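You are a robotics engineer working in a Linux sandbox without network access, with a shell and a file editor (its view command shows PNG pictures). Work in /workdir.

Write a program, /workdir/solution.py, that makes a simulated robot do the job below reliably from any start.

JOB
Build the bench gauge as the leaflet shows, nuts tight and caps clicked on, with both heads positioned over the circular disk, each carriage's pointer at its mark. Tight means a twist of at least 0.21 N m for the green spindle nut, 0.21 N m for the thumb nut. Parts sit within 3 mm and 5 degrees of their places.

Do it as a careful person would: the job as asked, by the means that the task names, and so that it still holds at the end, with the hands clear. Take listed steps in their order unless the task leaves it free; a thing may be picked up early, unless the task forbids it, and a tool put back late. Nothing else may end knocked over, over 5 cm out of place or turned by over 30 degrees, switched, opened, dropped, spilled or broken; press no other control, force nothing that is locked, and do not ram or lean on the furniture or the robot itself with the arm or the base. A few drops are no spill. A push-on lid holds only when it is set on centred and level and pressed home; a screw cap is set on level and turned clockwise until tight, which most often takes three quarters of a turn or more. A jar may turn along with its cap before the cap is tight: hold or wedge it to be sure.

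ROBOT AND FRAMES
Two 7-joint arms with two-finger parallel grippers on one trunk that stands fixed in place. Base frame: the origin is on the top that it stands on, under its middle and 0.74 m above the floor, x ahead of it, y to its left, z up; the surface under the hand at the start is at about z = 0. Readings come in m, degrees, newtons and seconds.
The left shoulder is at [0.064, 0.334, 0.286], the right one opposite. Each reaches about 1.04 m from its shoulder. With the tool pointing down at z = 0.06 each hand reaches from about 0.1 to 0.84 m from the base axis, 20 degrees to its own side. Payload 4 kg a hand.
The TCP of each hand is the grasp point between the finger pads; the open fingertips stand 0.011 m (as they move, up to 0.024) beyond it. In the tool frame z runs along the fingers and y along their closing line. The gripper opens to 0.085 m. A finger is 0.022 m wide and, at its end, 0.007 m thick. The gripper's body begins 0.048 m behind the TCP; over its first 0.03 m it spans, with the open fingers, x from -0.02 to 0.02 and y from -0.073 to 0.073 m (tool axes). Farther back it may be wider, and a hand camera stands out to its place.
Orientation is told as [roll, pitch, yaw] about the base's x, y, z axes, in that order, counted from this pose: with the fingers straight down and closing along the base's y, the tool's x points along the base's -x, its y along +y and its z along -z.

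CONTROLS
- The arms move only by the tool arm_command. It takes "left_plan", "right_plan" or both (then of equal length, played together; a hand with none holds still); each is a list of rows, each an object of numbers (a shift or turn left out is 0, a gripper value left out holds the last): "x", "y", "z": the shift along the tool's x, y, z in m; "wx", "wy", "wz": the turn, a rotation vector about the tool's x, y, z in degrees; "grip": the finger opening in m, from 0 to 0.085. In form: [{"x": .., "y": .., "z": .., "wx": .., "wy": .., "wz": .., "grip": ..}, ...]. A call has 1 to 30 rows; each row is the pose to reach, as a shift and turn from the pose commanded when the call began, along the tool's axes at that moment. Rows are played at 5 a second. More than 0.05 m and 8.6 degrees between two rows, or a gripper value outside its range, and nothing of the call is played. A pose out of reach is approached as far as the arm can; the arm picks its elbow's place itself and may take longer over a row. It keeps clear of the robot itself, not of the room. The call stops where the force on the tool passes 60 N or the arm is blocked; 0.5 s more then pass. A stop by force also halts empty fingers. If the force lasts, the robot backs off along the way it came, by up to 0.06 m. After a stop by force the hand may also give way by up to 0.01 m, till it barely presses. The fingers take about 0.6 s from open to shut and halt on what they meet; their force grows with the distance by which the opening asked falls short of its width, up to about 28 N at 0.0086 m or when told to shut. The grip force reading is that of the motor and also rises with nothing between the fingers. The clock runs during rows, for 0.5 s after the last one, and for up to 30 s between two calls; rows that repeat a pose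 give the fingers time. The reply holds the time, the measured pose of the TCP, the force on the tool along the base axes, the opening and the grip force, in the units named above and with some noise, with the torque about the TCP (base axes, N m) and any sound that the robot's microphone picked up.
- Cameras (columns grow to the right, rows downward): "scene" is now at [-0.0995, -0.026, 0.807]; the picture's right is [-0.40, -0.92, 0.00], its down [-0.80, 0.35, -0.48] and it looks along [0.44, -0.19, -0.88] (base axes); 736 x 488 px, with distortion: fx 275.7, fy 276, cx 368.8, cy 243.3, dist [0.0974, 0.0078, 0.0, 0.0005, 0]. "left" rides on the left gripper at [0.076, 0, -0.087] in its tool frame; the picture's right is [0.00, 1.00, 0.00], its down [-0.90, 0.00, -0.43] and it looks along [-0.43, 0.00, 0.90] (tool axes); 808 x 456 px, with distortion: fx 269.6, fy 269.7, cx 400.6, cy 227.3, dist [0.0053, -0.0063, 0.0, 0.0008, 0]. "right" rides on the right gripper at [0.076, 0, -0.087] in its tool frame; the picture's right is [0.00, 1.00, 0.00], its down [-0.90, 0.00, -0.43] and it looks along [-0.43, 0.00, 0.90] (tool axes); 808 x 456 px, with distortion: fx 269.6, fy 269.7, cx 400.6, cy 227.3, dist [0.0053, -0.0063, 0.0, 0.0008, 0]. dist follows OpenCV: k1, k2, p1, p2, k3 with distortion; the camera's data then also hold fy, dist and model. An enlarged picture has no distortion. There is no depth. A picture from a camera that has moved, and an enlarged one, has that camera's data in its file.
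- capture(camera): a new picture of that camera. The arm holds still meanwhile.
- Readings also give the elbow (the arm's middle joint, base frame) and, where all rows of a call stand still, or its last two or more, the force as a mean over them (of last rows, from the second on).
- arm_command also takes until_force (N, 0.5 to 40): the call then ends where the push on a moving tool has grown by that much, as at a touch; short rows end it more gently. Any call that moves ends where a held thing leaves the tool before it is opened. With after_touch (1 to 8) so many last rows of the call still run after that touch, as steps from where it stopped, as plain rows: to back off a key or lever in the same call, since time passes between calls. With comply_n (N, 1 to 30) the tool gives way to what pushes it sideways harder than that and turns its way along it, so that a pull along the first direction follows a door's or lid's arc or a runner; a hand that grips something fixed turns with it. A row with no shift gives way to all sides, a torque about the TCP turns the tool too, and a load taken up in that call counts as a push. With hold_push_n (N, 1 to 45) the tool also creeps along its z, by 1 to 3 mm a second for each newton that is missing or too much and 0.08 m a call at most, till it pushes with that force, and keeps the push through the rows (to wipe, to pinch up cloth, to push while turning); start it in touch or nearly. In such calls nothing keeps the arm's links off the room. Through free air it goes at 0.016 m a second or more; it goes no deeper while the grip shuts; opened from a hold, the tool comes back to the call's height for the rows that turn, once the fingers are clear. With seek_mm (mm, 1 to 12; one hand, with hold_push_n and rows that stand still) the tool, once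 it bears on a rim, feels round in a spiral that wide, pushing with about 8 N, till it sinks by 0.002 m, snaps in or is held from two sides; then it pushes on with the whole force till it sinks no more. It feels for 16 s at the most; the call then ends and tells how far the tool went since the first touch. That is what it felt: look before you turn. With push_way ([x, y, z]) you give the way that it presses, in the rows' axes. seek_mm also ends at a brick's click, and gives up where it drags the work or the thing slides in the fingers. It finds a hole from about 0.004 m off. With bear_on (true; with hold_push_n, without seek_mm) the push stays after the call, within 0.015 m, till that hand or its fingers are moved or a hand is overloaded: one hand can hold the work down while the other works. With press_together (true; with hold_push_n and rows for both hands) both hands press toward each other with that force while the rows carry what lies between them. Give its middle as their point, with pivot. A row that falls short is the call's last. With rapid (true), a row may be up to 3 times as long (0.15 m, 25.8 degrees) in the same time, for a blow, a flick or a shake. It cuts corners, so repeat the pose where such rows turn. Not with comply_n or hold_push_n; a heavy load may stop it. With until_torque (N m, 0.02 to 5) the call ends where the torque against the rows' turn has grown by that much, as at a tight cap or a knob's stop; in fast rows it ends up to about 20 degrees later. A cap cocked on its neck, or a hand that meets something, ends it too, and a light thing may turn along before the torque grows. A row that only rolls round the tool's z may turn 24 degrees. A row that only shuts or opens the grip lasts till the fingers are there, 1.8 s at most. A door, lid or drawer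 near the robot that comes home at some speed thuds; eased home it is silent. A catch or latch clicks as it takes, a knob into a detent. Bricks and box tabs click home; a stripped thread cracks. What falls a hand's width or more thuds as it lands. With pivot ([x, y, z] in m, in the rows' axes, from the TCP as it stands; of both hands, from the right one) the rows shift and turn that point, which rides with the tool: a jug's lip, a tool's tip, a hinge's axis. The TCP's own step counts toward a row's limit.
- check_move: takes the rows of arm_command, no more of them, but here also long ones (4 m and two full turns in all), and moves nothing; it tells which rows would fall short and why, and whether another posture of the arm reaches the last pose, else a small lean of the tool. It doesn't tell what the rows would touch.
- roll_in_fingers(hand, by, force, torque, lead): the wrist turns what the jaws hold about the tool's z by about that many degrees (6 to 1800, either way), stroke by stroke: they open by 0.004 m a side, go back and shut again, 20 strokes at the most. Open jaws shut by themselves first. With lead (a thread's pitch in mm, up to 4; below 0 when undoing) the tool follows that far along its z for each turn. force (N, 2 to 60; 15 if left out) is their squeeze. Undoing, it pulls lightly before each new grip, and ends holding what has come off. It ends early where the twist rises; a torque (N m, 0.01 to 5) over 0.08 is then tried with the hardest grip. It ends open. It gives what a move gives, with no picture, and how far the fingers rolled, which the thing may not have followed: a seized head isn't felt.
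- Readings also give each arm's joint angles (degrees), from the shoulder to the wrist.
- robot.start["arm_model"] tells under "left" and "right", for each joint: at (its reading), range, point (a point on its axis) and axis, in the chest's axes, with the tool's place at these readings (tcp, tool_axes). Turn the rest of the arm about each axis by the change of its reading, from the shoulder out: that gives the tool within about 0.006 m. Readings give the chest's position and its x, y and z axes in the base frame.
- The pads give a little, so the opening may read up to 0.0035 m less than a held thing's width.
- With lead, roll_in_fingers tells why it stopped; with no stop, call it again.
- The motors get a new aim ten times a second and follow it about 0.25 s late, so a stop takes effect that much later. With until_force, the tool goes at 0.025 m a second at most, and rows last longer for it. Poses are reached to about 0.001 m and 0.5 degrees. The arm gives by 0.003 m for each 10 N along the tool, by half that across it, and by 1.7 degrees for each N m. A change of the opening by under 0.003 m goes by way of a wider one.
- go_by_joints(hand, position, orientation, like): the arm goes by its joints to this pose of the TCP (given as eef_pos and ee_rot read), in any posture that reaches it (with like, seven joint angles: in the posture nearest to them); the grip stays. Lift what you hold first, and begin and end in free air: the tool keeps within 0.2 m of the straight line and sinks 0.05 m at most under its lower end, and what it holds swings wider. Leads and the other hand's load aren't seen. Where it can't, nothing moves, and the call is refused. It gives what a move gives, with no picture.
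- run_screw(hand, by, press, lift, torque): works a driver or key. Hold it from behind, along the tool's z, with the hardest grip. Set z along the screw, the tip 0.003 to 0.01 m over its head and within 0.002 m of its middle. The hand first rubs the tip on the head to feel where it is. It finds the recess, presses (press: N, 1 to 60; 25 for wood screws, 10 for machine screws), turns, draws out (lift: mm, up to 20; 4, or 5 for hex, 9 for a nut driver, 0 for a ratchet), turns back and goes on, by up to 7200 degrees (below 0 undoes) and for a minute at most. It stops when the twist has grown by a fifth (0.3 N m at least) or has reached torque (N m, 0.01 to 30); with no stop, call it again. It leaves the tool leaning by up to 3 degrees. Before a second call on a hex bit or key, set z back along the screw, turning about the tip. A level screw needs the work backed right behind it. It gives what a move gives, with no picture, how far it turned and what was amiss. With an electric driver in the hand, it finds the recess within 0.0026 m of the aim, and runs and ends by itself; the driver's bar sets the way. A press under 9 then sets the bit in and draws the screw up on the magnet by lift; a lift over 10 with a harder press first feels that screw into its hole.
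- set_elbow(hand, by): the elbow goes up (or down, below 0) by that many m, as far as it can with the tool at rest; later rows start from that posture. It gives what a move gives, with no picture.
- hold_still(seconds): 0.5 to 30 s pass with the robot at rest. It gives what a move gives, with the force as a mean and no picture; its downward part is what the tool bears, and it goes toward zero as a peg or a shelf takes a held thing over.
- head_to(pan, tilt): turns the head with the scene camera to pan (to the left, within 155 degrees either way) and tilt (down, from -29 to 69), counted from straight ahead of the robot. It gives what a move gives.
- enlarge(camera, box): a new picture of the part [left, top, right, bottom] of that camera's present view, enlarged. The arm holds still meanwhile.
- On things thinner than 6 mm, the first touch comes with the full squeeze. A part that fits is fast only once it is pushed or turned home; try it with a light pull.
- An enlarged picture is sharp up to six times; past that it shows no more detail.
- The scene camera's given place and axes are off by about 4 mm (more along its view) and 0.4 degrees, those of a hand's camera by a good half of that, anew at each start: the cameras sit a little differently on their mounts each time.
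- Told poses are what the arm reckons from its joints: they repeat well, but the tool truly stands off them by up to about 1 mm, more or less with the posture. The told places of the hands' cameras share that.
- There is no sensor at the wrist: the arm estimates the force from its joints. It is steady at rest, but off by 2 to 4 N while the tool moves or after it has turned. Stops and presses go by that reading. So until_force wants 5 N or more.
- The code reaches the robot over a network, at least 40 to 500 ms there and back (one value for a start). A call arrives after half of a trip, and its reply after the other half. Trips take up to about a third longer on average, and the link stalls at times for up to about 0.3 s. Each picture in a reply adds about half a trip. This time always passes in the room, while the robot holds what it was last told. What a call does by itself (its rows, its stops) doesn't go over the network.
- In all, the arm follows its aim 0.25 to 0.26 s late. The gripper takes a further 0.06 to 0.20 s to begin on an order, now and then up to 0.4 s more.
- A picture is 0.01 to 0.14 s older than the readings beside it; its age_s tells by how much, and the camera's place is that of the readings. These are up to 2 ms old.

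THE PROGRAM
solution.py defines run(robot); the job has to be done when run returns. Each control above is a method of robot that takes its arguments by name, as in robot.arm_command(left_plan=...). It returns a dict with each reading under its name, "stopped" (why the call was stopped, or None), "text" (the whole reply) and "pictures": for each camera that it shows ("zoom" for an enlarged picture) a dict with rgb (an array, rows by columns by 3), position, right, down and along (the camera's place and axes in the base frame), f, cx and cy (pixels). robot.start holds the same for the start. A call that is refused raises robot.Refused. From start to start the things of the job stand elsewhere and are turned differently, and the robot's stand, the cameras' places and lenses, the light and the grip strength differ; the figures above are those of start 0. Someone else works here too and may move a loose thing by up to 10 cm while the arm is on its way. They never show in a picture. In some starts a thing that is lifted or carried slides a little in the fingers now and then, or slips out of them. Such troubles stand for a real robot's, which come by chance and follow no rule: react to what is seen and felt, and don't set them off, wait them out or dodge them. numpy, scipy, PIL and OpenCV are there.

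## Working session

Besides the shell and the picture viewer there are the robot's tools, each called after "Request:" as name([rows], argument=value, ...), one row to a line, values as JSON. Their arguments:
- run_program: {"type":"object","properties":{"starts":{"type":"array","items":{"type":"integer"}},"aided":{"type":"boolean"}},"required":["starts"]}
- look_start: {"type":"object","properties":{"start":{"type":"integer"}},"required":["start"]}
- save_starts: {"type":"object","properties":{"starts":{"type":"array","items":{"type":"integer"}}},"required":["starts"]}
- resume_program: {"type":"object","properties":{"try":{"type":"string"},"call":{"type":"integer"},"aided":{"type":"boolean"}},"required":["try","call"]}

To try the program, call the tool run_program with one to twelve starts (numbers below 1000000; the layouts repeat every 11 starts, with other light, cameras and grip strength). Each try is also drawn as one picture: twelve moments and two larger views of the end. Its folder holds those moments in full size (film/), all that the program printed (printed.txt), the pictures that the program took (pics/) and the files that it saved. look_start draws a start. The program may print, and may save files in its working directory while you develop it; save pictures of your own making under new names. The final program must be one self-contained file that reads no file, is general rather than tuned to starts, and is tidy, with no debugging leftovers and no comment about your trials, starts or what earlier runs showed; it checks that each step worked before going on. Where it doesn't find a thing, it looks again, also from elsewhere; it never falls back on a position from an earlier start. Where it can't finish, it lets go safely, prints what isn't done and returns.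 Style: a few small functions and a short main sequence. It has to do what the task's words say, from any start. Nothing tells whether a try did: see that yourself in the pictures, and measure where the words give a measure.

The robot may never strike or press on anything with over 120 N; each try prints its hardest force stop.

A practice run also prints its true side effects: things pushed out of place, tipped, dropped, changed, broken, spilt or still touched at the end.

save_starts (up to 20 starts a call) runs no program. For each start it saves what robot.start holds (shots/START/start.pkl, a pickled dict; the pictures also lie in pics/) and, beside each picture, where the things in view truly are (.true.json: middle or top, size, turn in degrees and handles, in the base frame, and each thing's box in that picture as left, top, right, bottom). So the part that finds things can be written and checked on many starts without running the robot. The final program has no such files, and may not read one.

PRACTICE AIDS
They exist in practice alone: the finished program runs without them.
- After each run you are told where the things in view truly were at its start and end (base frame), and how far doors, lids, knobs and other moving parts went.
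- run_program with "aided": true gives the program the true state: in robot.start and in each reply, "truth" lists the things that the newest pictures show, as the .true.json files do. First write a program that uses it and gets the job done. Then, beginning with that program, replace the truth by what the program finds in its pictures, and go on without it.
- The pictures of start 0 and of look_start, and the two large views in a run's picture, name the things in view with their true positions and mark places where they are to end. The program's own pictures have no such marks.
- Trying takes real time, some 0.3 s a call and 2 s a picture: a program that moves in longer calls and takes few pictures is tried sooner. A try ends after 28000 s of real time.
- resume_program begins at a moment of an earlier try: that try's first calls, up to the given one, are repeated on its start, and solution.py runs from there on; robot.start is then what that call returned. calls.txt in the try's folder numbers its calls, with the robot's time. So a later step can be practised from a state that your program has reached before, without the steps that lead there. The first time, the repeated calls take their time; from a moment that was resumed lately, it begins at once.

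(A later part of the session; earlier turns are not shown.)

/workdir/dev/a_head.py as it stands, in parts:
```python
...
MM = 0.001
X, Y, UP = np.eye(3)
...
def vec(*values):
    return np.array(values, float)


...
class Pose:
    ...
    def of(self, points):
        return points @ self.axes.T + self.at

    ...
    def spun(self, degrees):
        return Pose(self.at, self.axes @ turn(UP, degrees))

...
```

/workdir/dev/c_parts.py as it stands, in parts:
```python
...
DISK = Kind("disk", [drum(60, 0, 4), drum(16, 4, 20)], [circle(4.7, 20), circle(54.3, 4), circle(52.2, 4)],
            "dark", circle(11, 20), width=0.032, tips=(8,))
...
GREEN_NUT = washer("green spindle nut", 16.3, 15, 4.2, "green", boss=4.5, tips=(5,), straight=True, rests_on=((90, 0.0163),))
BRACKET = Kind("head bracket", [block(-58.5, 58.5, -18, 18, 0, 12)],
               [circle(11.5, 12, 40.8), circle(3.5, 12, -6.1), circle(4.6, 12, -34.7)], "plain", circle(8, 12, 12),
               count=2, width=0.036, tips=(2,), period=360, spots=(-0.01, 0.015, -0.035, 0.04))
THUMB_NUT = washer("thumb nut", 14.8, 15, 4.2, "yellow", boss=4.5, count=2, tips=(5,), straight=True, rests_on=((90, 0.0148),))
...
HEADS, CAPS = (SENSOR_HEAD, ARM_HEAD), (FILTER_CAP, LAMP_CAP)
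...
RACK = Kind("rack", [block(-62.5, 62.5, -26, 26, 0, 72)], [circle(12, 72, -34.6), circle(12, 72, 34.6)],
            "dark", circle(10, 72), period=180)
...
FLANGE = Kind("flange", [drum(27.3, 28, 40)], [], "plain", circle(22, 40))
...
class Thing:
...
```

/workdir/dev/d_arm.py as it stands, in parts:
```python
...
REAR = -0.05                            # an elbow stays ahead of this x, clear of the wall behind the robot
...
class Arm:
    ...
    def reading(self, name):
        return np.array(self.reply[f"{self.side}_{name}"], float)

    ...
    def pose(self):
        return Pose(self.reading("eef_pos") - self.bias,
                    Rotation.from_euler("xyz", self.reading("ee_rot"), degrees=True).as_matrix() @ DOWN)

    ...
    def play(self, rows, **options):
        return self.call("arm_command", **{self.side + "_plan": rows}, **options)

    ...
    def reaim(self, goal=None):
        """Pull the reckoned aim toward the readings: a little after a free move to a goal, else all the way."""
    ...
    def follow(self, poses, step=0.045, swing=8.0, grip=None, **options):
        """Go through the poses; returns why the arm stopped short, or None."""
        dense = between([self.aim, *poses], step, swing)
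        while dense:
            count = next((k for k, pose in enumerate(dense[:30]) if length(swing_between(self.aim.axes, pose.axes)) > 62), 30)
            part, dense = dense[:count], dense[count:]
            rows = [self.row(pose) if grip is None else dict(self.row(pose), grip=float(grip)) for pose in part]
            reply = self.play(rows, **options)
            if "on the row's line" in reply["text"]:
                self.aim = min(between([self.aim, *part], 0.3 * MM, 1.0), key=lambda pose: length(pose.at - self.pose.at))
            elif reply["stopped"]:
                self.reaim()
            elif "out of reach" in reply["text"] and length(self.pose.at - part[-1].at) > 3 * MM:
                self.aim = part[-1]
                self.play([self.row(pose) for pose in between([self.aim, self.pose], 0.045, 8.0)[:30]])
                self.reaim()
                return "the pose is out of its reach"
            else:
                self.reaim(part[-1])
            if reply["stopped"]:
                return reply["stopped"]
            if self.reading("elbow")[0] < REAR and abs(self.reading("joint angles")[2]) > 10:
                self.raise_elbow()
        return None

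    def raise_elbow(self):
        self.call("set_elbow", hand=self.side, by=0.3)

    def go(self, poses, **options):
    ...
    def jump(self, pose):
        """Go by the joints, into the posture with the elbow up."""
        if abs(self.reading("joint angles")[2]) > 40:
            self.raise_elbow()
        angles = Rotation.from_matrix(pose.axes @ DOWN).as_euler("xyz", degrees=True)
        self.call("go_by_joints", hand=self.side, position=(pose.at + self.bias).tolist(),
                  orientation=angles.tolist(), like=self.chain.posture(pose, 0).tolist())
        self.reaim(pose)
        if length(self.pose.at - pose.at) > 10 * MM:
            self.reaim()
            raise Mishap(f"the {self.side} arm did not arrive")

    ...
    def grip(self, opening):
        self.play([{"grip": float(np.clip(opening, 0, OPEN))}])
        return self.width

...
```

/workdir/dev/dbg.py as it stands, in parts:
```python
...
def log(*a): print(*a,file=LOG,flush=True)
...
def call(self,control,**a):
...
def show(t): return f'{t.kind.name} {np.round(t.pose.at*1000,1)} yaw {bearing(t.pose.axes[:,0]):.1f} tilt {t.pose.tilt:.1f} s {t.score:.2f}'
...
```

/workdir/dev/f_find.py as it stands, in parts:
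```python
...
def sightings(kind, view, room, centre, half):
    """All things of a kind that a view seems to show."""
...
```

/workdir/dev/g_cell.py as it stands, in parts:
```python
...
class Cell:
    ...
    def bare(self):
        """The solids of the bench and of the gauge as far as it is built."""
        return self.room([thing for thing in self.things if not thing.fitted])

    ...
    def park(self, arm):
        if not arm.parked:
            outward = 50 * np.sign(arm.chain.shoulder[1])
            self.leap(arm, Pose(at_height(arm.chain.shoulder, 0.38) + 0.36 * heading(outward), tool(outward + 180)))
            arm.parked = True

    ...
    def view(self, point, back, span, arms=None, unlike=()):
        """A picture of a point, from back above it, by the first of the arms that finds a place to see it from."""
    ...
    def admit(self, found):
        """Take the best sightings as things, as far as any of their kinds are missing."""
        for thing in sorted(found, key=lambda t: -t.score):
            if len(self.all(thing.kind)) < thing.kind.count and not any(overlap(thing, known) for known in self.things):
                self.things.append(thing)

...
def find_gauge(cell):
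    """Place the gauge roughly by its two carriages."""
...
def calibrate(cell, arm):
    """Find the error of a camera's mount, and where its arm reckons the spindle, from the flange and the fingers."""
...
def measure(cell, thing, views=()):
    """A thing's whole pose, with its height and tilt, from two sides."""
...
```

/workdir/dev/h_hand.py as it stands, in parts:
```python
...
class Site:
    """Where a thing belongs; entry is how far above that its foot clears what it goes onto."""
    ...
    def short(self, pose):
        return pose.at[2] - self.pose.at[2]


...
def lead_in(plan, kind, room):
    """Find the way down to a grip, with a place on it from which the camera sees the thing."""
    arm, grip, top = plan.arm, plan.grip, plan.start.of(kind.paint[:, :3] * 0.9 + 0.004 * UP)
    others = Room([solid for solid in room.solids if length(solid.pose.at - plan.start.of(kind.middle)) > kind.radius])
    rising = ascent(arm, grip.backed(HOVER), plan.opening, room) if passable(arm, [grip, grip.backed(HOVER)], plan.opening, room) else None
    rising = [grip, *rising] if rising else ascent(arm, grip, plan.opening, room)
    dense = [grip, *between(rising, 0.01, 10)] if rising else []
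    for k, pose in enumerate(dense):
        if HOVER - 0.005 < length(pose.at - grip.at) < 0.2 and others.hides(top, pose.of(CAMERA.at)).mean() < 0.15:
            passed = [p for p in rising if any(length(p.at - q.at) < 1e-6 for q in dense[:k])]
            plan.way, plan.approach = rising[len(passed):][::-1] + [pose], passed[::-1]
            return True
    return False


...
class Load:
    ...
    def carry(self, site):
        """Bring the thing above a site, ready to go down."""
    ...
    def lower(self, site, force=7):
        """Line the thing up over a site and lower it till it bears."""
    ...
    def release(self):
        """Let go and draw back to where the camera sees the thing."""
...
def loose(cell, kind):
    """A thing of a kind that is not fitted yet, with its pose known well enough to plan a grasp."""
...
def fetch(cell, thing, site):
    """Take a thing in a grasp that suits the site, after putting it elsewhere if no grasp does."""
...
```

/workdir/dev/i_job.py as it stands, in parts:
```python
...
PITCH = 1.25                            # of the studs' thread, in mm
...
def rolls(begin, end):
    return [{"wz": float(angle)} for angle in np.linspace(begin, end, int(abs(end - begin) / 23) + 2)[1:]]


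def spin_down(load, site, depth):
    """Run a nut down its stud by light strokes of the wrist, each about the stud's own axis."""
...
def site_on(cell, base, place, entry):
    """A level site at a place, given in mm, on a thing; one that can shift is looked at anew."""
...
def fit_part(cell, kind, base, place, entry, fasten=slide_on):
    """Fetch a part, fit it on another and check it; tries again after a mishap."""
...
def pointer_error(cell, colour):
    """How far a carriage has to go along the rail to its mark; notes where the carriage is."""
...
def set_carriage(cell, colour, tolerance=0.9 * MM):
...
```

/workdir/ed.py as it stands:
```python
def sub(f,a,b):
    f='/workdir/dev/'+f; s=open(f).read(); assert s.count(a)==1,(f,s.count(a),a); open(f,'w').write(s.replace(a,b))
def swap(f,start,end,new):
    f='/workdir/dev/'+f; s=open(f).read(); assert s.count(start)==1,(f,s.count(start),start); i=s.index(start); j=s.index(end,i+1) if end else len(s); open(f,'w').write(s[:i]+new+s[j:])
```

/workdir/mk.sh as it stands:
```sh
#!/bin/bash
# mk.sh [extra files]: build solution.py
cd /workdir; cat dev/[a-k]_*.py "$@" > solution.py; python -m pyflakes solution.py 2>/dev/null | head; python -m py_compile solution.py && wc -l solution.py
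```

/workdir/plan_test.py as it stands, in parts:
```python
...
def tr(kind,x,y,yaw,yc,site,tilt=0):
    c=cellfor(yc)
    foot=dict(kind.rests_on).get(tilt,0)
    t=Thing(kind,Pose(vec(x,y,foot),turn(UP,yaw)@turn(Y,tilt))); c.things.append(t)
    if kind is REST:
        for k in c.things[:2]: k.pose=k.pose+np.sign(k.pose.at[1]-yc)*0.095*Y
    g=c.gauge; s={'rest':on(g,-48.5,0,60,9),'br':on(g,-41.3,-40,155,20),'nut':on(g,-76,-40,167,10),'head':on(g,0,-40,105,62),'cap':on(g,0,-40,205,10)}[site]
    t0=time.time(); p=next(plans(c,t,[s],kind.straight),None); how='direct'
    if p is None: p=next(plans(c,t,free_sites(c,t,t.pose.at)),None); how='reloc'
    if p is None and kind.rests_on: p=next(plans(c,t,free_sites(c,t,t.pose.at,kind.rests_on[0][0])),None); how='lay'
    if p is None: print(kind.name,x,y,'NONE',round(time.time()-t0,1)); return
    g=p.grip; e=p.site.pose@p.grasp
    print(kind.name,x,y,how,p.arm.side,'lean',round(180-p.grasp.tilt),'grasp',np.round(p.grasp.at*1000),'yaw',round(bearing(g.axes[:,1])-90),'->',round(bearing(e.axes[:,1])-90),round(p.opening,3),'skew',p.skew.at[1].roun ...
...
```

```bash
cd /workdir; python - <<'E'
exec(open('ed.py').read())
sub('h_hand.py',"plan.start.of(kind.paint[:, :3] * 0.9 + 0.004 * UP)","plan.start.of(kind.paint[:, :3] * 0.9) + 0.004 * UP")
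E
sed -i "s/kind.rests_on\[0\]\[0\])),None)/kind.rests_on[0][0],0.011)),None)/" plan_test.py; ./mk.sh dev/dbg.py; time python plan_test.py
```

```text
1764 solution.py
head bracket 0.138 -0.385 reloc right lean 45 grasp [-18.   0.  26.] yaw 90 -> -225 0.05 skew 0.0 0 gap 11 legs 1 4 4.4
head bracket 0.131 -0.166 direct left lean 0 grasp [-10.   0.  26.] yaw 84 -> 0 0.082 skew 0.016 0 gap 14 legs 3 2 2.3
head bracket 0.131 -0.166 direct left lean 0 grasp [-10.   0.  26.] yaw 84 -> -180 0.082 skew 0.016 0 gap 12 legs 3 2 1.8
disk rest 0.083 -0.247 direct left lean 15 grasp [-3.  0. 30.] yaw -105 -> -165 0.03 skew 0.0 0 gap 10 legs 1 4 2.2
disk rest 0.152 -0.256 reloc left lean 30 grasp [-5.  0. 30.] yaw -45 -> -225 0.03 skew 0.0 0 gap 3 legs 3 2 52.3
disk rest 0.084 -0.404 direct right lean 45 grasp [-9.  0. 29.] yaw -240 -> -180 0.03 skew 0.0 0 gap 5 legs 3 2 2.2
disk rest 0.145 -0.262 direct left lean 15 grasp [-3.  0. 35.] yaw 10 -> -165 0.03 skew 0.006 20 gap 4 legs 3 2 20.3
disk rest 0.096 -0.241 direct left lean 15 grasp [-3.  0. 30.] yaw -60 -> -165 0.03 skew 0.0 0 gap 11 legs 1 4 1.7
thumb nut 0.146 -0.127 reloc left lean 30 grasp [-5.  0. 29.] yaw 30 -> -225 0.044 skew 0.0 0 gap 16 legs 1 4 2.1
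thumb nut 0.453 0.233 direct left lean 0 grasp [ 0.  0. 29.] yaw -195 -> -255 0.044 skew 0.0 0 gap 62 legs 1 4 0.8
thumb nut 0.152 -0.042 reloc right lean 30 grasp [-5.  0. 29.] yaw -75 -> -120 0.044 skew 0.0 0 gap 12 legs 1 4 1.8
sensor head 0.247 0.256 lay right lean 90 grasp [-15.   0.  82.] yaw -220 -> -90 0.058 skew 0.0 0 gap 38 legs 3 2 1.5
disk rest 0.4 -0.5 direct right lean 45 grasp [-19.   0.  29.] yaw 30 -> -180 0.03 skew 0.0 0 gap 46 legs 1 5 7.7
disk rest 0.4 -0.5 lay right lean 135 grasp [-17.  -0.  -9.] yaw 45 -> -225 0.03 skew 0.0 0 gap 26 legs 1 4 3.8
lamp cap 0.45 -0.3 reloc right lean 55 grasp [18.  0. 29.] yaw -150 -> -60 0.036 skew 0.0 0 gap 35 legs 3 2 13.2
real	1m59.419s
user	1m33.656s
sys	0m0.316s
```

```bash
cd /workdir; cat > dev/t_nut.py <<'E'


def build(cell):
    find_gauge(cell)
    right = cell.arms["right"]
    cell.gauge = Pose(calibrate(cell, right), cell.gauge.axes)
    del cell.arms['left']
    for p in ((0.45,-0.15),(0.42,-0.45),(0.2,-0.55)):
        p=vec(*p,0); v=cell.view(p,0.32,0.36)
        cell.admit([t for k in (GREEN_NUT,BRACKET) for t in sightings(k,v,cell.bare(),p,0.27)])
    spindle = Thing(FLANGE, cell.gauge.spun(180))
    yield "spacer ring"
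    site=site_on(cell,spindle,(0,0,108),11); thing=loose(cell,GREEN_NUT)
    load,site=fetch(cell,thing,site); load.carry(site); load.lower(site,6); log('short',site.short(load.pose))
    spin_down(load,site,site.short(load.pose)-1.2*MM)
    load.release(); thing.pose=site.pose; log(show(measure(cell,thing)))
E
./mk.sh dev/dbg.py dev/t_nut.py
```

```text
1780 solution.py
```

Request:
run_program(starts=[0,1])

```text
start 0: the program ran to its end; ended at 201 s after 115 calls; force stops 0; side effects: none; picture: runs/020_start0/film.png
truly, at the start (base frame, m): brass spacer ring middle [0.482, -0.213, 0.005], turned 149.0 degrees; small turntable middle [0.433, -0.516, 0.014], turned -126.0 degrees; disk rest middle [0.25, -0.442, 0.009], turned 99.0 degrees; disk rest middle [0.502, -0.308, 0.009], turned -5.0 degrees; disk rest middle [0.276, -0.391, 0.009], turned 25.0 degrees; small circular disk middle [0.389, 0.133, 0.01], turned 87.0 degrees; clamp collar middle [0.482, -0.028, 0.005], turned -81.0 degrees; small arm head middle [0.228, 0.144, 0.055], turned -18.0 degrees; head bracket middle [0.253, -0.649, 0.006], turned 51.0 degrees; small sensor head middle [0.212, 0.248, 0.049], turned 138.0 degrees; green spindle nut middle [0.463, -0.134, 0.008], turned -65.0 degrees; thumb nut middle [0.286, 0.134, 0.008], turned 56.0 degrees; lamp cap middle [0.454, -0.286, 0.011], turned -76.0 degrees; thumb nut middle [0.453, 0.233, 0.008], turned -12.0 degrees; filter cap middle [0.446, -0.082, 0.011], turned -32.0 degrees; red carriage middle [0.248, -0.305, 0.148], slid to 0.0 (shut 0.0, open 0.105)
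truly, at the end (base frame, m): brass spacer ring middle [0.482, -0.213, 0.005], turned 149.0 degrees; small turntable middle [0.433, -0.516, 0.014], turned -126.0 degrees; disk rest middle [0.25, -0.442, 0.009], turned 99.0 degrees; disk rest middle [0.502, -0.308, 0.009], turned -5.0 degrees; disk rest middle [0.276, -0.391, 0.009], turned 25.0 degrees; small circular disk middle [0.389, 0.133, 0.01], turned 87.0 degrees; clamp collar middle [0.482, -0.028, 0.005], turned -81.0 degrees; head bracket middle [0.14, -0.439, 0.006], turned 89.0 degrees; small arm head middle [0.228, 0.144, 0.055], turned -18.0 degrees; head bracket middle [0.253, -0.649, 0.006], turned 51.0 degrees; small sensor head middle [0.212, 0.248, 0.049], turned 138.0 degrees; green spindle nut middle [0.325, -0.17, 0.117], turned -17.0 degrees; thumb nut middle [0.286, 0.134, 0.008], turned 56.0 degrees; lamp cap middle [0.454, -0.286, 0.011], turned -76.0 degrees; thumb nut middle [0.453, 0.233, 0.008], turned -12.0 degrees; filter cap middle [0.446, -0.082, 0.011], turned -32.0 degrees
truly, parts that move: red carriage slides from 0 (shut) to 105 (open) mm: 0 at the start, 0 to 0 on the way, 0 at the end; blue carriage slides from 0 (shut) to 105 (open) mm: 0 at the start, 0 to 0 on the way, 0 at the end
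The gauge is built.

start 1: the program ran to its end; ended at 205 s after 115 calls; force stops 0; side effects: none; picture: runs/020_start1/film.png
truly, at the start (base frame, m): brass spacer ring middle [0.252, -0.538, 0.005], turned 79.0 degrees; small turntable middle [0.367, -0.652, 0.014], turned -7.0 degrees; disk rest middle [0.33, -0.547, 0.009], turned 55.0 degrees; disk rest middle [0.441, -0.52, 0.009], turned 148.0 degrees; disk rest middle [0.202, -0.684, 0.009], turned -38.0 degrees; small circular disk middle [0.389, 0.11, 0.01], turned 23.0 degrees; clamp collar middle [0.307, -0.459, 0.005], turned 112.0 degrees; head bracket middle [0.416, -0.462, 0.006], turned -78.0 degrees; small arm head middle [0.124, 0.09, 0.055], turned -159.0 degrees; small sensor head middle [0.247, 0.256, 0.019], turned 54.0 degrees; green spindle nut middle [0.461, -0.192, 0.008], turned -40.0 degrees; thumb nut middle [0.258, 0.039, 0.008], turned 44.0 degrees; lamp cap middle [0.472, -0.388, 0.011], turned -108.0 degrees; thumb nut middle [0.327, 0.239, 0.008], turned 67.0 degrees; filter cap middle [0.483, -0.074, 0.011], turned -83.0 degrees; blue carriage middle [0.248, -0.085, 0.148], slid to 0.0 (shut 0.0, open 0.105)
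truly, at the end (base frame, m): brass spacer ring middle [0.252, -0.538, 0.005], turned 79.0 degrees; small turntable middle [0.367, -0.652, 0.014], turned -7.0 degrees; disk rest middle [0.33, -0.547, 0.009], turned 55.0 degrees; disk rest middle [0.441, -0.52, 0.009], turned 148.0 degrees; disk rest middle [0.202, -0.684, 0.009], turned -38.0 degrees; small circular disk middle [0.389, 0.11, 0.01], turned 23.0 degrees; clamp collar middle [0.307, -0.459, 0.005], turned 112.0 degrees; head bracket middle [0.416, -0.462, 0.006], turned -78.0 degrees; small arm head middle [0.124, 0.09, 0.055], turned -159.0 degrees; head bracket middle [0.171, -0.531, 0.006], turned 1.0 degrees; small sensor head middle [0.247, 0.256, 0.019], turned 54.0 degrees; green spindle nut middle [0.325, -0.22, 0.117], turned 56.0 degrees; thumb nut middle [0.258, 0.039, 0.008], turned 44.0 degrees; lamp cap middle [0.472, -0.388, 0.011], turned -108.0 degrees; thumb nut middle [0.327, 0.239, 0.008], turned 67.0 degrees; filter cap middle [0.483, -0.074, 0.011], turned -83.0 degrees
truly, parts that move: blue carriage slides from 0 (shut) to 105 (open) mm: 0 at the start, 0 to 0 on the way, 0 at the end; red carriage slides from 0 (shut) to 105 (open) mm: 0 at the start, 0 to 0 on the way, 0 at the end
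The gauge is built.
```

```bash
cd /workdir; grep -A16 "until_force': 6" runs/020_start0/log.txt | cut -c1-200; tail -22 runs/020_start0/log.txt | cut -c1-200; tail -3 runs/020_start1/log.txt | cut -c1-200
```

```text
60 r arm_c {'until_force': 6} t 94.5 [ 324.8 -170.1  144.4] [-0.5, 0.7, -149.9] F [0.9, -0.6, 0.2] w 0.0329 j3 -3.8 j7 -1.3 ex 0.1541 tz -0.1 ['stopped in row 3 (right hand): the force on the tool']
short 0.007298030408646683
61 r arm_c  t 95.2 [ 324.8 -170.1  144.4] [-0.5, 0.7, -149.9] F [0.5, -0.8, 2.7] w 0.0329 j3 -3.8 j7 -1.3 ex 0.1541 tz -0.1 
62 r arm_c  t 98.9 [ 324.7 -169.8  143.2] [0.7, 0.6, -76.1] F [-0.4, -0.8, -3.0] w 0.0408 j3 -58.6 j7 40.0 ex 0.2272 tz -0.22 
63 r arm_c  t 99.7 [ 324.8 -170.5  143.8] [0.0, -0.3, -76.4] F [-0.6, -0.4, -3.2] w 0.0408 j3 -58.0 j7 39.4 ex 0.2291 tz -0.26 
64 r arm_c  t 100.6 [ 325.  -170.4  143.8] [0.0, -0.2, -76.3] F [0.4, -0.3, -2.9] w 0.0329 j3 -58.0 j7 39.4 ex 0.2291 tz -0.26 
65 r arm_c  t 105.3 [ 325.1 -170.9  144.1] [-0.1, 0.1, -76.5] F [0.3, -0.2, -3.3] w 0.0403 j3 -60.0 j7 38.4 ex 0.2331 tz -0.24 
66 r arm_c  t 106.1 [ 324.9 -170.6  143.8] [-0.1, 0.0, -76.7] F [-1.2, 0.1, -3.6] w 0.0403 j3 -59.8 j7 38.1 ex 0.233 tz -0.25 
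67 r arm_c  t 107.0 [ 325.1 -170.5  143.8] [0.0, 0.0, -76.7] F [-1.6, -0.8, -0.2] w 0.0324 j3 -59.8 j7 38.1 ex 0.233 tz -0.26 
68 r arm_c  t 111.7 [ 325.2 -170.3  143.5] [0.1, 0.1, -76.3] F [1.4, 0.6, -3.5] w 0.0403 j3 -61.8 j7 36.7 ex 0.238 tz -0.15 
69 r arm_c  t 112.6 [ 324.3 -170.1  142.9] [0.0, 0.1, -76.6] F [0.4, 0.5, -3.6] w 0.0403 j3 -61.6 j7 36.3 ex 0.238 tz -0.21 
70 r arm_c  t 113.6 [ 324.8 -170.   143.2] [0.1, 0.1, -76.6] F [2.1, -0.1, -3.0] w 0.0324 j3 -61.5 j7 36.4 ex 0.238 tz -0.26 
71 r arm_c  t 118.5 [ 324.6 -170.3  143.1] [0.0, 0.1, -76.1] F [0.6, -0.8, -2.8] w 0.0408 j3 -61.9 j7 36.6 ex 0.2389 tz -0.27 
72 r arm_c  t 119.2 [ 324.5 -170.2  142.9] [0.0, 0.0, -76.4] F [0.7, -0.8, -2.8] w 0.0408 j3 -61.7 j7 36.3 ex 0.2389 tz -0.31 
73 r arm_c  t 120.2 [ 324.9 -170.1  142. ] [0.1, 0.0, -76.4] F [1.3, -0.3, -2.2] w 0.0329 j3 -61.5 j7 36.2 ex 0.2399 tz -0.24 
74 r arm_c  t 125.2 [ 325.2 -169.9  142.5] [-0.1, 0.0, -76.5] F [1.2, 0.0, -3.6] w 0.0403 j3 -61.9 j7 35.9 ex 0.2409 tz -0.26 
75 r arm_c  t 126.0 [ 324.8 -170.9  141.7] [0.0, 0.0, -76.6] F [0.0, -0.7, -3.2] w 0.0403 j3 -61.8 j7 35.9 ex 0.2409 tz -0.21 
94 r arm_c  t 166.9 [ 325.  -169.8  138.7] [-0.4, 0.0, -76.7] F [0.2, -0.7, -3.5] w 0.0329 j3 -62.0 j7 34.6 ex 0.2479 tz -0.23 
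95 r arm_c  t 171.6 [ 324.5 -170.1  139.1] [-0.3, 0.0, -76.4] F [0.3, -0.6, -2.7] w 0.0403 j3 -61.9 j7 35.2 ex 0.2459 tz -0.24 
96 r arm_c  t 172.4 [ 324.4 -169.9  139.1] [-0.3, 0.0, -76.7] F [0.0, -0.5, -2.5] w 0.0403 j3 -61.7 j7 35.0 ex 0.2459 tz -0.26 
97 r arm_c  t 173.5 [ 324.8 -169.9  138.2] [-0.2, 0.1, -76.6] F [0.9, 2.2, -3.6] w 0.0329 j3 -61.6 j7 34.9 ex 0.2459 tz -0.32 
98 r arm_c  t 178.2 [ 324.3 -170.1  138.7] [0.0, 0.1, -76.1] F [-0.5, -0.2, -4.3] w 0.0413 j3 -62.1 j7 35.1 ex 0.246 tz -0.23 
99 r arm_c  t 179.1 [ 324.4 -169.7  137.5] [-0.1, 0.1, -76.4] F [-0.5, -0.3, -3.4] w 0.0413 j3 -61.7 j7 34.8 ex 0.247 tz -0.2 
100 r arm_c  t 180.2 [ 324.9 -170.6  137.6] [-0.2, 0.0, -76.4] F [1.2, -1.0, -3.9] w 0.0329 j3 -61.7 j7 34.9 ex 0.247 tz -0.18 
101 r arm_c  t 181.2 [ 324.8 -170.5  137.6] [-0.2, 0.0, -76.4] F [-0.3, 0.0, -3.6] w 0.0403 j3 -61.7 j7 34.9 ex 0.247 tz -0.2 
102 r arm_c  t 182.1 [ 324.6 -170.8  162.7] [-0.1, 0.0, -76.5] F [0.1, -0.6, -3.3] w 0.0403 j3 -65.7 j7 38.8 ex 0.226 tz -0.4 
103 r arm_c  t 183.3 [ 324.9 -169.7  218.2] [-0.1, 0.1, -76.4] F [-0.2, -0.7, -4.5] w 0.0403 j3 -74.2 j7 45.7 ex 0.185 tz -0.28 
104 r arm_c  t 184.6 [ 324.8 -170.2  300. ] [-0.1, 0.0, -76.4] F [-0.1, -0.2, -3.5] w 0.0403 j3 -84.4 j7 54.3 ex 0.1329 tz -0.3 
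105 r set_e {'by': 0.3} t 185.7 [ 324.8 -170.3  299.9] [-0.2, 0.0, -76.4] F [0.2, -0.5, -3.5] w 0.0403 j3 -77.8 j7 59.7 ex 0.114 tz -0.24 ['right hand out of reach, approached as far as the arm can: r
106 r go_by  t 189.8 [ 355.7 -152.2  299.7] [0.0, -14.9, -150.0] F [-1.7, 0.2, -1.4] w 0.0403 j3 -0.8 j7 -0.9 ex 0.1689 tz -0.16 
107 r check every row is in reach
108 r arm_c  t 191.0 [ 355.  -152.7  248.5] [0.0, -15.3, -150.0] F [-1.0, -0.6, -1.7] w 0.0852 j3 -1.1 j7 -1.0 ex 0.186 tz -0.07 
110 r look 14
111 r arm_c  t 193.7 [ 294.6 -188.1  247.8] [-0.1, 15.1, -150.1] F [1.2, 0.7, -0.3] w 0.0852 j3 -2.1 j7 -0.4 ex -0.0092 tz -0.21 
113 r look 15
green spindle nut [ 324.9 -170.2  109.4] yaw -149.8 tilt 0.4 s 0.62
## The gauge is built.
114 r arm_c  t 196.9 [ 293.8 -188.   300.2] [-0.1, 15.0, -150.0] F [0.7, -0.2, -2.0] w 0.0852 j3 -2.1 j7 -0.2 ex -0.0311 tz -0.16 
115 r go_by  t 201.2 [ 293.9 -611.5  380. ] [0.2, -0.2, 130.1] F [0.8, 0.5, -1.7] w 0.0852 j3 2.5 j7 0.8 ex 0.0911 tz -0.2 
113 r arm_c  t 200.8 [ 291.  -219.7  300.4] [-0.3, 15.0, -180.0] F [-0.5, -0.9, -0.7] w 0.0851 j3 -12.7 j7 -31.4 ex -0.0509 tz -0.05 
114 r set_e {'by': 0.3} t 201.7 [ 290.9 -219.7  300.2] [-0.2, 15.0, -180.0] F [-0.2, -0.9, -0.1] w 0.0851 j3 -12.7 j7 -31.5 ex -0.0509 tz -0.05 ['right hand out of reach, approached as far as the arm 
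115 r go_by  t 205.4 [ 293.3 -610.6  379.7] [-0.1, -0.1, 129.9] F [0.8, -0.8, 1.1] w 0.0851 j3 5.2 j7 1.2 ex 0.092 tz -0.02 
```

```bash
cd /workdir; python - <<'E'
exec(open('ed.py').read())
sub('d_arm.py','''        if abs(self.reading("joint angles")[2]) > 40:
            self.raise_elbow()
''','')
sub('d_arm.py','''            if self.reading("elbow")[0] < REAR and abs(self.reading("joint angles")[2]) > 10:
                self.raise_elbow()
        return None

    def raise_elbow(self):
        self.call("set_elbow", hand=self.side, by=0.3)
''','''            if self.reading("elbow")[0] < REAR - 0.02:
                self.call("set_elbow", hand=self.side, by=0.3)
        return None
''')
E
cat > dev/t_nut.py <<'E'


def build(cell):
    find_gauge(cell)
    right = cell.arms["right"]
    cell.gauge = Pose(calibrate(cell, right), cell.gauge.axes)
    cell.park(cell.arms['left']); del cell.arms['left']
    for p in ((0.45,-0.15),(0.42,-0.45),(0.2,-0.55),(0.3,0.1)):
        p=vec(*p,0); v=cell.view(p,0.32,0.36)
        cell.admit([t for k in (THUMB_NUT,BRACKET,DISK,RACK,*HEADS) for t in sightings(k,v,cell.bare(),p,0.27)])
    cell.things=[t for t in cell.things if not(t.kind is THUMB_NUT and t.pose.at[1]>0.2)]
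    yield "spacer ring"
    car=set_carriage(cell,'red')
    br=fit_part(cell, BRACKET, car, (34.7, 0, 154), 21)
    site=site_on(cell,br,(-34.7,0,12),11); thing=loose(cell,THUMB_NUT)
    load,site=fetch(cell,thing,site); load.carry(site); load.lower(site,6); log('short',site.short(load.pose))
    spin_down(load,site,site.short(load.pose)-1.2*MM)
    arm=load.arm
    def tell(what):
        r=arm.robot.capture(camera='right')
        log('TRUE',what,[(t['centre'],t['yaw']) for t in r['truth'] if t['name']=='thumb nut' and t['centre'][2]>0.1],[t.get('now') for t in r['truth'] if t['name']=='red carriage'])
        return r
    log([t for t in tell('spun')['truth'] if t['name']=='thumb nut'])
    for tq,f,by in ((0.15,15,500),(0.15,15,200),(0.22,15,100),(0.32,15,100),(0.32,60,100),(0.45,60,100),(0.6,60,100)):
        arm.call("roll_in_fingers", hand=arm.side, by=by, force=f, torque=tq, lead=PITCH); arm.reaim(); tell((tq,f))
    arm.grip(0)
    for k in range(8):
        arm.play([{'wz':2},{'wz':4},{'wz':4},{'wz':4}]); log(arm.reading('grip_force'))
    tell('own')
    for k in range(3):
        arm.grip(0.04); arm.play(rolls(0,-30)); arm.grip(0); arm.play([{'wz':3.0*k} for k in range(1,11)]); tell('own2')
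    arm.reaim(); load.release(); thing.pose=site.pose; log(show(measure(cell,thing))); thing.fitted=True
    log(pointer_error(cell,'red'))
E
./mk.sh dev/dbg.py dev/t_nut.py
```

```text
1792 solution.py
```

Request:
run_program(starts=[0,1], aided=true)

```text
start 0: the program ran to its end; ended at 464 s after 220 calls; force stops 0; side effects: none; picture: runs/021_start0/film.png
truly, at the start (base frame, m): brass spacer ring middle [0.482, -0.213, 0.005], turned 149.0 degrees; small turntable middle [0.433, -0.516, 0.014], turned -126.0 degrees; disk rest middle [0.25, -0.442, 0.009], turned 99.0 degrees; disk rest middle [0.502, -0.308, 0.009], turned -5.0 degrees; disk rest middle [0.276, -0.391, 0.009], turned 25.0 degrees; small circular disk middle [0.389, 0.133, 0.01], turned 87.0 degrees; clamp collar middle [0.482, -0.028, 0.005], turned -81.0 degrees; small arm head middle [0.228, 0.144, 0.055], turned -18.0 degrees; head bracket middle [0.253, -0.649, 0.006], turned 51.0 degrees; small sensor head middle [0.212, 0.248, 0.049], turned 138.0 degrees; green spindle nut middle [0.463, -0.134, 0.008], turned -65.0 degrees; thumb nut middle [0.286, 0.134, 0.008], turned 56.0 degrees; lamp cap middle [0.454, -0.286, 0.011], turned -76.0 degrees; thumb nut middle [0.453, 0.233, 0.008], turned -12.0 degrees; filter cap middle [0.446, -0.082, 0.011], turned -32.0 degrees; red carriage middle [0.248, -0.305, 0.148], slid to 0.0 (shut 0.0, open 0.105)
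truly, at the end (base frame, m): brass spacer ring middle [0.482, -0.213, 0.005], turned 149.0 degrees; small turntable middle [0.433, -0.516, 0.014], turned -126.0 degrees; disk rest middle [0.25, -0.442, 0.009], turned 99.0 degrees; disk rest middle [0.502, -0.308, 0.009], turned -5.0 degrees; disk rest middle [0.276, -0.391, 0.009], turned 25.0 degrees; small circular disk middle [0.389, 0.133, 0.01], turned 87.0 degrees; clamp collar middle [0.482, -0.028, 0.005], turned -81.0 degrees; head bracket middle [0.14, -0.439, 0.006], turned 89.0 degrees; small arm head middle [0.228, 0.144, 0.055], turned -18.0 degrees; head bracket middle [0.283, -0.211, 0.16], turned 90.0 degrees; small sensor head middle [0.212, 0.248, 0.049], turned 138.0 degrees; green spindle nut middle [0.463, -0.134, 0.008], turned -65.0 degrees; thumb nut middle [0.249, -0.211, 0.173], turned 14.0 degrees; lamp cap middle [0.454, -0.286, 0.011], turned -76.0 degrees; thumb nut middle [0.453, 0.233, 0.008], turned -12.0 degrees; filter cap middle [0.446, -0.082, 0.011], turned -32.0 degrees
truly, parts that move: red carriage slides from 0 (shut) to 105 (open) mm: 0 at the start, 0 to 94.3 on the way, 94.2 at the end; blue carriage slides from 0 (shut) to 105 (open) mm: 0 at the start, 0 to 0 on the way, 0 at the end
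The gauge is built.

start 1: the program ran to its end; ended at 226 s after 129 calls; force stops 0; side effects: none; picture: runs/021_start1/film.png
truly, at the start (base frame, m): brass spacer ring middle [0.252, -0.538, 0.005], turned 79.0 degrees; small turntable middle [0.367, -0.652, 0.014], turned -7.0 degrees; disk rest middle [0.33, -0.547, 0.009], turned 55.0 degrees; disk rest middle [0.441, -0.52, 0.009], turned 148.0 degrees; disk rest middle [0.202, -0.684, 0.009], turned -38.0 degrees; small circular disk middle [0.389, 0.11, 0.01], turned 23.0 degrees; clamp collar middle [0.307, -0.459, 0.005], turned 112.0 degrees; head bracket middle [0.416, -0.462, 0.006], turned -78.0 degrees; small arm head middle [0.124, 0.09, 0.055], turned -159.0 degrees; small sensor head middle [0.247, 0.256, 0.019], turned 54.0 degrees; green spindle nut middle [0.461, -0.192, 0.008], turned -40.0 degrees; thumb nut middle [0.258, 0.039, 0.008], turned 44.0 degrees; lamp cap middle [0.472, -0.388, 0.011], turned -108.0 degrees; thumb nut middle [0.327, 0.239, 0.008], turned 67.0 degrees; filter cap middle [0.483, -0.074, 0.011], turned -83.0 degrees; blue carriage middle [0.248, -0.085, 0.148], slid to 0.0 (shut 0.0, open 0.105)
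truly, at the end (base frame, m): brass spacer ring middle [0.252, -0.538, 0.005], turned 79.0 degrees; small turntable middle [0.367, -0.652, 0.014], turned -7.0 degrees; disk rest middle [0.33, -0.547, 0.009], turned 55.0 degrees; disk rest middle [0.441, -0.52, 0.009], turned 148.0 degrees; disk rest middle [0.202, -0.684, 0.009], turned -38.0 degrees; small circular disk middle [0.389, 0.11, 0.01], turned 23.0 degrees; clamp collar middle [0.307, -0.459, 0.005], turned 112.0 degrees; head bracket middle [0.283, -0.26, 0.16], turned 89.0 degrees; small arm head middle [0.124, 0.09, 0.055], turned -159.0 degrees; head bracket middle [0.171, -0.531, 0.006], turned 1.0 degrees; small sensor head middle [0.247, 0.256, 0.019], turned 54.0 degrees; green spindle nut middle [0.461, -0.192, 0.008], turned -40.0 degrees; thumb nut middle [0.331, 0.002, 0.008], turned 43.0 degrees; lamp cap middle [0.472, -0.388, 0.011], turned -108.0 degrees; thumb nut middle [0.327, 0.239, 0.008], turned 67.0 degrees; filter cap middle [0.483, -0.074, 0.011], turned -83.0 degrees
truly, parts that move: blue carriage slides from 0 (shut) to 105 (open) mm: 0 at the start, 0 to 0 on the way, 0 at the end; red carriage slides from 0 (shut) to 105 (open) mm: 0 at the start, 0 to 95.4 on the way, 95.4 at the end
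the right arm stopped: stopped in row 4 (right hand): the arm was blocked (forearm on something outside); the commanded pose is now the measured one
Not done: spacer ring and all that follows, because the fingers did not get the thumb nut.
```

```bash
cd /workdir; for s in 0 1; do sed -n '/TRUE spun/,$p' runs/021_start$s/log.txt | cut -c1-330 | head -60; done
```

```text
TRUE spun [([0.249, -0.211, 0.174], 168.0)] []
[{'name': 'thumb nut', 'centre': [0.249, -0.211, 0.174], 'size': [0.03, 0.03, 0.015], 'yaw': 168.0, 'tilt': 0, 'foot_top_z': [0.166, 0.181]}, {'name': 'thumb nut', 'centre': [0.453, 0.233, 0.008], 'size': [0.03, 0.03, 0.015], 'yaw': -12.0, 'tilt': 0, 'foot_top_z': [0.0, 0.015]}]
162 r roll_ {'by': 500} t 299.8 [ 249.4 -211.4  195. ] [-0.2, 0.2, -165.8] F [-1.2, 1.6, 0.1] w 0.0451 j3 59.4 j7 -28.7 ex 0.0738 tz -0.02 ['fingers rolled: 139.0', 'strokes: 3', 'stopped: the twist at the wrist rose to the torque asked for']
TRUE (0.15, 15) [([0.249, -0.212, 0.173], 29.0)] [0.0935]
163 r roll_ {'by': 200} t 311.6 [ 249.5 -211.4  195. ] [-0.1, 0.3, -166.5] F [0.4, -0.7, -0.6] w 0.0444 j3 57.7 j7 -28.6 ex 0.072 tz -0.08 ['fingers rolled: 1.0', 'strokes: 2', 'stopped: the twist at the wrist rose to the torque asked for']
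TRUE (0.15, 15) [([0.249, -0.212, 0.173], 28.0)] [0.0935]
164 r roll_ {'by': 100} t 323.4 [ 249.7 -211.5  194.9] [-0.1, 0.3, -171.4] F [0.0, -0.1, 0.1] w 0.0444 j3 55.5 j7 -32.5 ex 0.069 tz -0.01 ['fingers rolled: 2.0', 'strokes: 2', 'stopped: the twist at the wrist rose to the torque asked for']
TRUE (0.22, 15) [([0.249, -0.212, 0.173], 23.0)] [0.0933]
165 r roll_ {'by': 100} t 335.1 [ 249.4 -211.6  194.8] [0.0, 0.3, -178.0] F [0.7, -0.2, -0.4] w 0.0444 j3 52.9 j7 -38.4 ex 0.067 tz -0.01 ['fingers rolled: 1.0', 'strokes: 2', 'stopped: the twist at the wrist rose to the torque asked for']
TRUE (0.32, 15) [([0.249, -0.212, 0.173], 19.0)] [0.0933]
166 r roll_ {'by': 100} t 362.6 [ 248.9 -211.1  194.5] [-0.4, 0.0, 78.3] F [-0.3, -0.6, -1.9] w 0.0439 j3 7.2 j7 -134.8 ex 0.0479 tz 0.02 ['fingers rolled: 100.0', 'strokes: 4']
TRUE (0.32, 60) [([0.249, -0.212, 0.173], 17.0)] [0.0934]
167 r roll_ {'by': 100} t 388.4 [ 249.2 -210.7  194.2] [-0.2, 0.3, 98.6] F [-0.7, -1.7, 0.2] w 0.0449 j3 3.3 j7 -114.4 ex 0.049 tz -0.08 ['fingers rolled: 100.0', 'strokes: 2']
TRUE (0.45, 60) [([0.249, -0.211, 0.173], 17.0)] [0.0939]
168 r roll_ {'by': 100} t 405.3 [ 248.8 -210.7  193.6] [-0.4, -0.2, 59.2] F [0.8, -0.4, -1.6] w 0.0444 j3 -1.0 j7 -153.2 ex 0.0469 tz -0.01 ['fingers rolled: 100.0', 'strokes: 2']
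TRUE (0.6, 60) [([0.249, -0.211, 0.173], 16.0)] [0.0939]
169 r arm_c  t 406.5 [ 248.9 -210.7  193.6] [-0.4, -0.2, 59.3] F [0.6, -0.4, -1.9] w 0.0293 j3 -1.0 j7 -153.1 ex 0.0469 tz 0.09 
170 r arm_c  t 407.9 [ 249.  -210.4  193.6] [-0.4, -0.2, 55.9] F [1.3, -0.7, -2.8] w 0.0295 j3 -1.2 j7 -156.7 ex 0.0469 tz 0.33 
27.7
171 r arm_c  t 409.2 [ 248.7 -211.   193.6] [-0.3, -0.2, 51.7] F [0.6, -1.6, -1.8] w 0.0295 j3 -1.4 j7 -160.6 ex 0.0469 tz 0.1 
27.7
172 r arm_c  t 410.6 [ 248.8 -210.8  193.5] [-0.3, -0.2, 47.7] F [1.0, -1.2, -1.5] w 0.03 j3 -1.6 j7 -164.6 ex 0.0469 tz 0.15 
27.6
173 r arm_c  t 411.9 [ 248.8 -210.8  193.5] [-0.3, -0.2, 43.6] F [0.0, -1.5, -0.5] w 0.03 j3 -1.8 j7 -168.7 ex 0.0469 tz 0.04 
27.2
174 r arm_c  t 413.3 [ 248.8 -210.8  193.5] [-0.3, -0.2, 39.4] F [-0.2, -1.7, -2.8] w 0.0295 j3 -2.1 j7 -172.9 ex 0.0469 tz -0.12 
27.7
175 r arm_c  t 414.6 [ 248.9 -210.8  193.5] [-0.3, -0.2, 35.5] F [-0.9, -0.4, -2.5] w 0.0295 j3 -16.5 j7 -175.7 ex 0.045 tz -0.02 
27.5
176 r arm_c  t 416.3 [ 248.7 -210.8  193.5] [-0.2, -0.2, 31.4] F [-0.3, -0.7, -2.7] w 0.0293 j3 -62.5 j7 -175.7 ex 0.0361 tz 0.15 
27.8
177 r arm_c  t 417.6 [ 248.8 -210.8  193.5] [-0.1, -0.1, 27.9] F [-0.8, -0.5, -2.8] w 0.0293 j3 -73.9 j7 -175.3 ex 0.0291 tz 0.27 
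27.8
TRUE own [([0.249, -0.211, 0.173], 15.0)] [0.0939]
178 r arm_c  t 418.8 [ 248.8 -210.8  193.5] [-0.1, -0.1, 27.3] F [-0.7, -0.5, -3.0] w 0.0403 j3 -74.0 j7 -175.8 ex 0.0291 tz -0.14 
179 r arm_c  t 419.9 [ 248.5 -210.5  193.5] [0.0, -0.2, 57.3] F [0.3, -1.0, -1.5] w 0.0403 j3 -63.5 j7 -148.9 ex 0.036 tz -0.04 
180 r arm_c  t 421.1 [ 248.7 -210.6  193.6] [-0.2, -0.2, 57.5] F [2.5, -1.9, -1.0] w 0.0293 j3 -63.5 j7 -148.7 ex 0.035 tz -0.1 
181 r arm_c  t 423.6 [ 248.1 -211.   193.7] [-0.1, 0.0, 27.8] F [-3.3, -1.2, -4.2] w 0.0293 j3 -75.5 j7 -174.1 ex 0.0271 tz 0.28 
TRUE own2 [([0.249, -0.211, 0.173], 15.0)] [0.0943]
182 r arm_c  t 424.9 [ 248.7 -210.7  193.7] [-0.1, 0.0, 27.2] F [-0.4, -0.4, -3.7] w 0.0403 j3 -75.9 j7 -174.9 ex 0.027 tz -0.04 
183 r arm_c  t 425.9 [ 249.  -211.   193.9] [0.0, -0.2, 57.4] F [-0.6, -0.7, -1.8] w 0.0403 j3 -58.1 j7 -149.5 ex 0.0369 tz 0.11 
184 r arm_c  t 426.8 [ 248.7 -211.   193.9] [0.1, -0.2, 57.4] F [-0.9, -0.7, -1.9] w 0.0293 j3 -58.2 j7 -149.4 ex 0.0369 tz 0.19 
185 r arm_c  t 429.3 [ 248.5 -210.8  193.6] [0.0, -0.2, 27.9] F [-1.0, -0.7, -0.4] w 0.0293 j3 -74.0 j7 -173.9 ex 0.0259 tz 0.21 
TRUE own2 [([0.249, -0.211, 0.173], 14.0)] [0.0942]
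186 r arm_c  t 430.9 [ 248.5 -210.9  193.6] [-0.1, -0.2, 27.4] F [-0.9, -1.0, -2.8] w 0.0403 j3 -74.0 j7 -174.5 ex 0.0259 tz -0.08 
187 r arm_c  t 431.9 [ 248.7 -210.9  193.7] [0.1, -0.2, 57.3] F [0.6, -1.3, -1.3] w 0.0403 j3 -57.6 j7 -149.5 ex 0.0379 tz -0.01 
188 r arm_c  t 433.0 [ 248.5 -210.9  193.7] [-0.4, -0.3, 57.3] F [0.3, -1.0, -0.6] w 0.0293 j3 -57.8 j7 -149.6 ex 0.035 tz 0.16 
189 r arm_c  t 435.6 [ 248.3 -210.9  193.5] [0.0, -0.1, 28.0] F [-0.7, -0.3, -3.7] w 0.0293 j3 -74.5 j7 -173.5 ex 0.0259 tz 0.26 
TRUE own2 [([0.249, -0.211, 0.173], 14.0)] [0.0942]
190 r arm_c  t 436.8 [ 248.4 -211.   193.4] [0.0, -0.1, 27.4] F [-0.4, 0.0, -3.6] w 0.0372 j3 -74.5 j7 -174.0 ex 0.025 tz -0.04 
191 r arm_c  t 437.8 [ 248.9 -210.6  219.3] [-0.1, -0.2, 27.3] F [-0.7, -1.2, -3.8] w 0.0372 j3 -65.1 j7 -162.2 ex -0.015 tz -0.1 
192 r arm_c  t 438.9 [ 248.  -210.4  274.1] [0.0, -0.2, 27.4] F [0.0, -0.8, -2.6] w 0.0372 j3 -54.3 j7 -155.1 ex -0.052 tz -0.11 
193 r arm_c  t 440.7 [ 247.8 -211.5  303.6] [0.0, -0.2, 27.4] F [0.2, 0.3, -4.1] w 0.0372 j3 -50.4 j7 -154.1 ex -0.0609 tz -0.22 
194 r go_by  t 446.2 [ 266.5 -242.8  306.1] [0.2, -15.0, 120.0] F [0.4, 1.0, -1.0] w 0.0372 j3 -2.1 j7 -60.0 ex 0.01 tz 0.01 
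195 r check every row is in reach
196 r arm_c  t 447.4 [ 266.5 -242.8  306.1] [0.2, -15.0, 120.0] F [0.3, 1.1, -0.5] w 0.0852 j3 -2.2 j7 -60.0 ex 0.01 tz 0.01 
198 r look 22
199 r go_by  t 451.7 [ 213.5 -212.   306. ] [0.0, 14.9, 179.9] F [1.3, -0.3, -1.2] w 0.0852 j3 0.4 j7 -61.6 ex -0.0238 tz -0.1 
200 r check every row is in reach
201 r arm_c  t 452.9 [ 212.6 -211.6  305.9] [0.0, 14.8, 179.9] F [1.8, -0.2, -1.3] w 0.0852 j3 0.2 j7 -61.8 ex -0.0238 tz -0.07 
```

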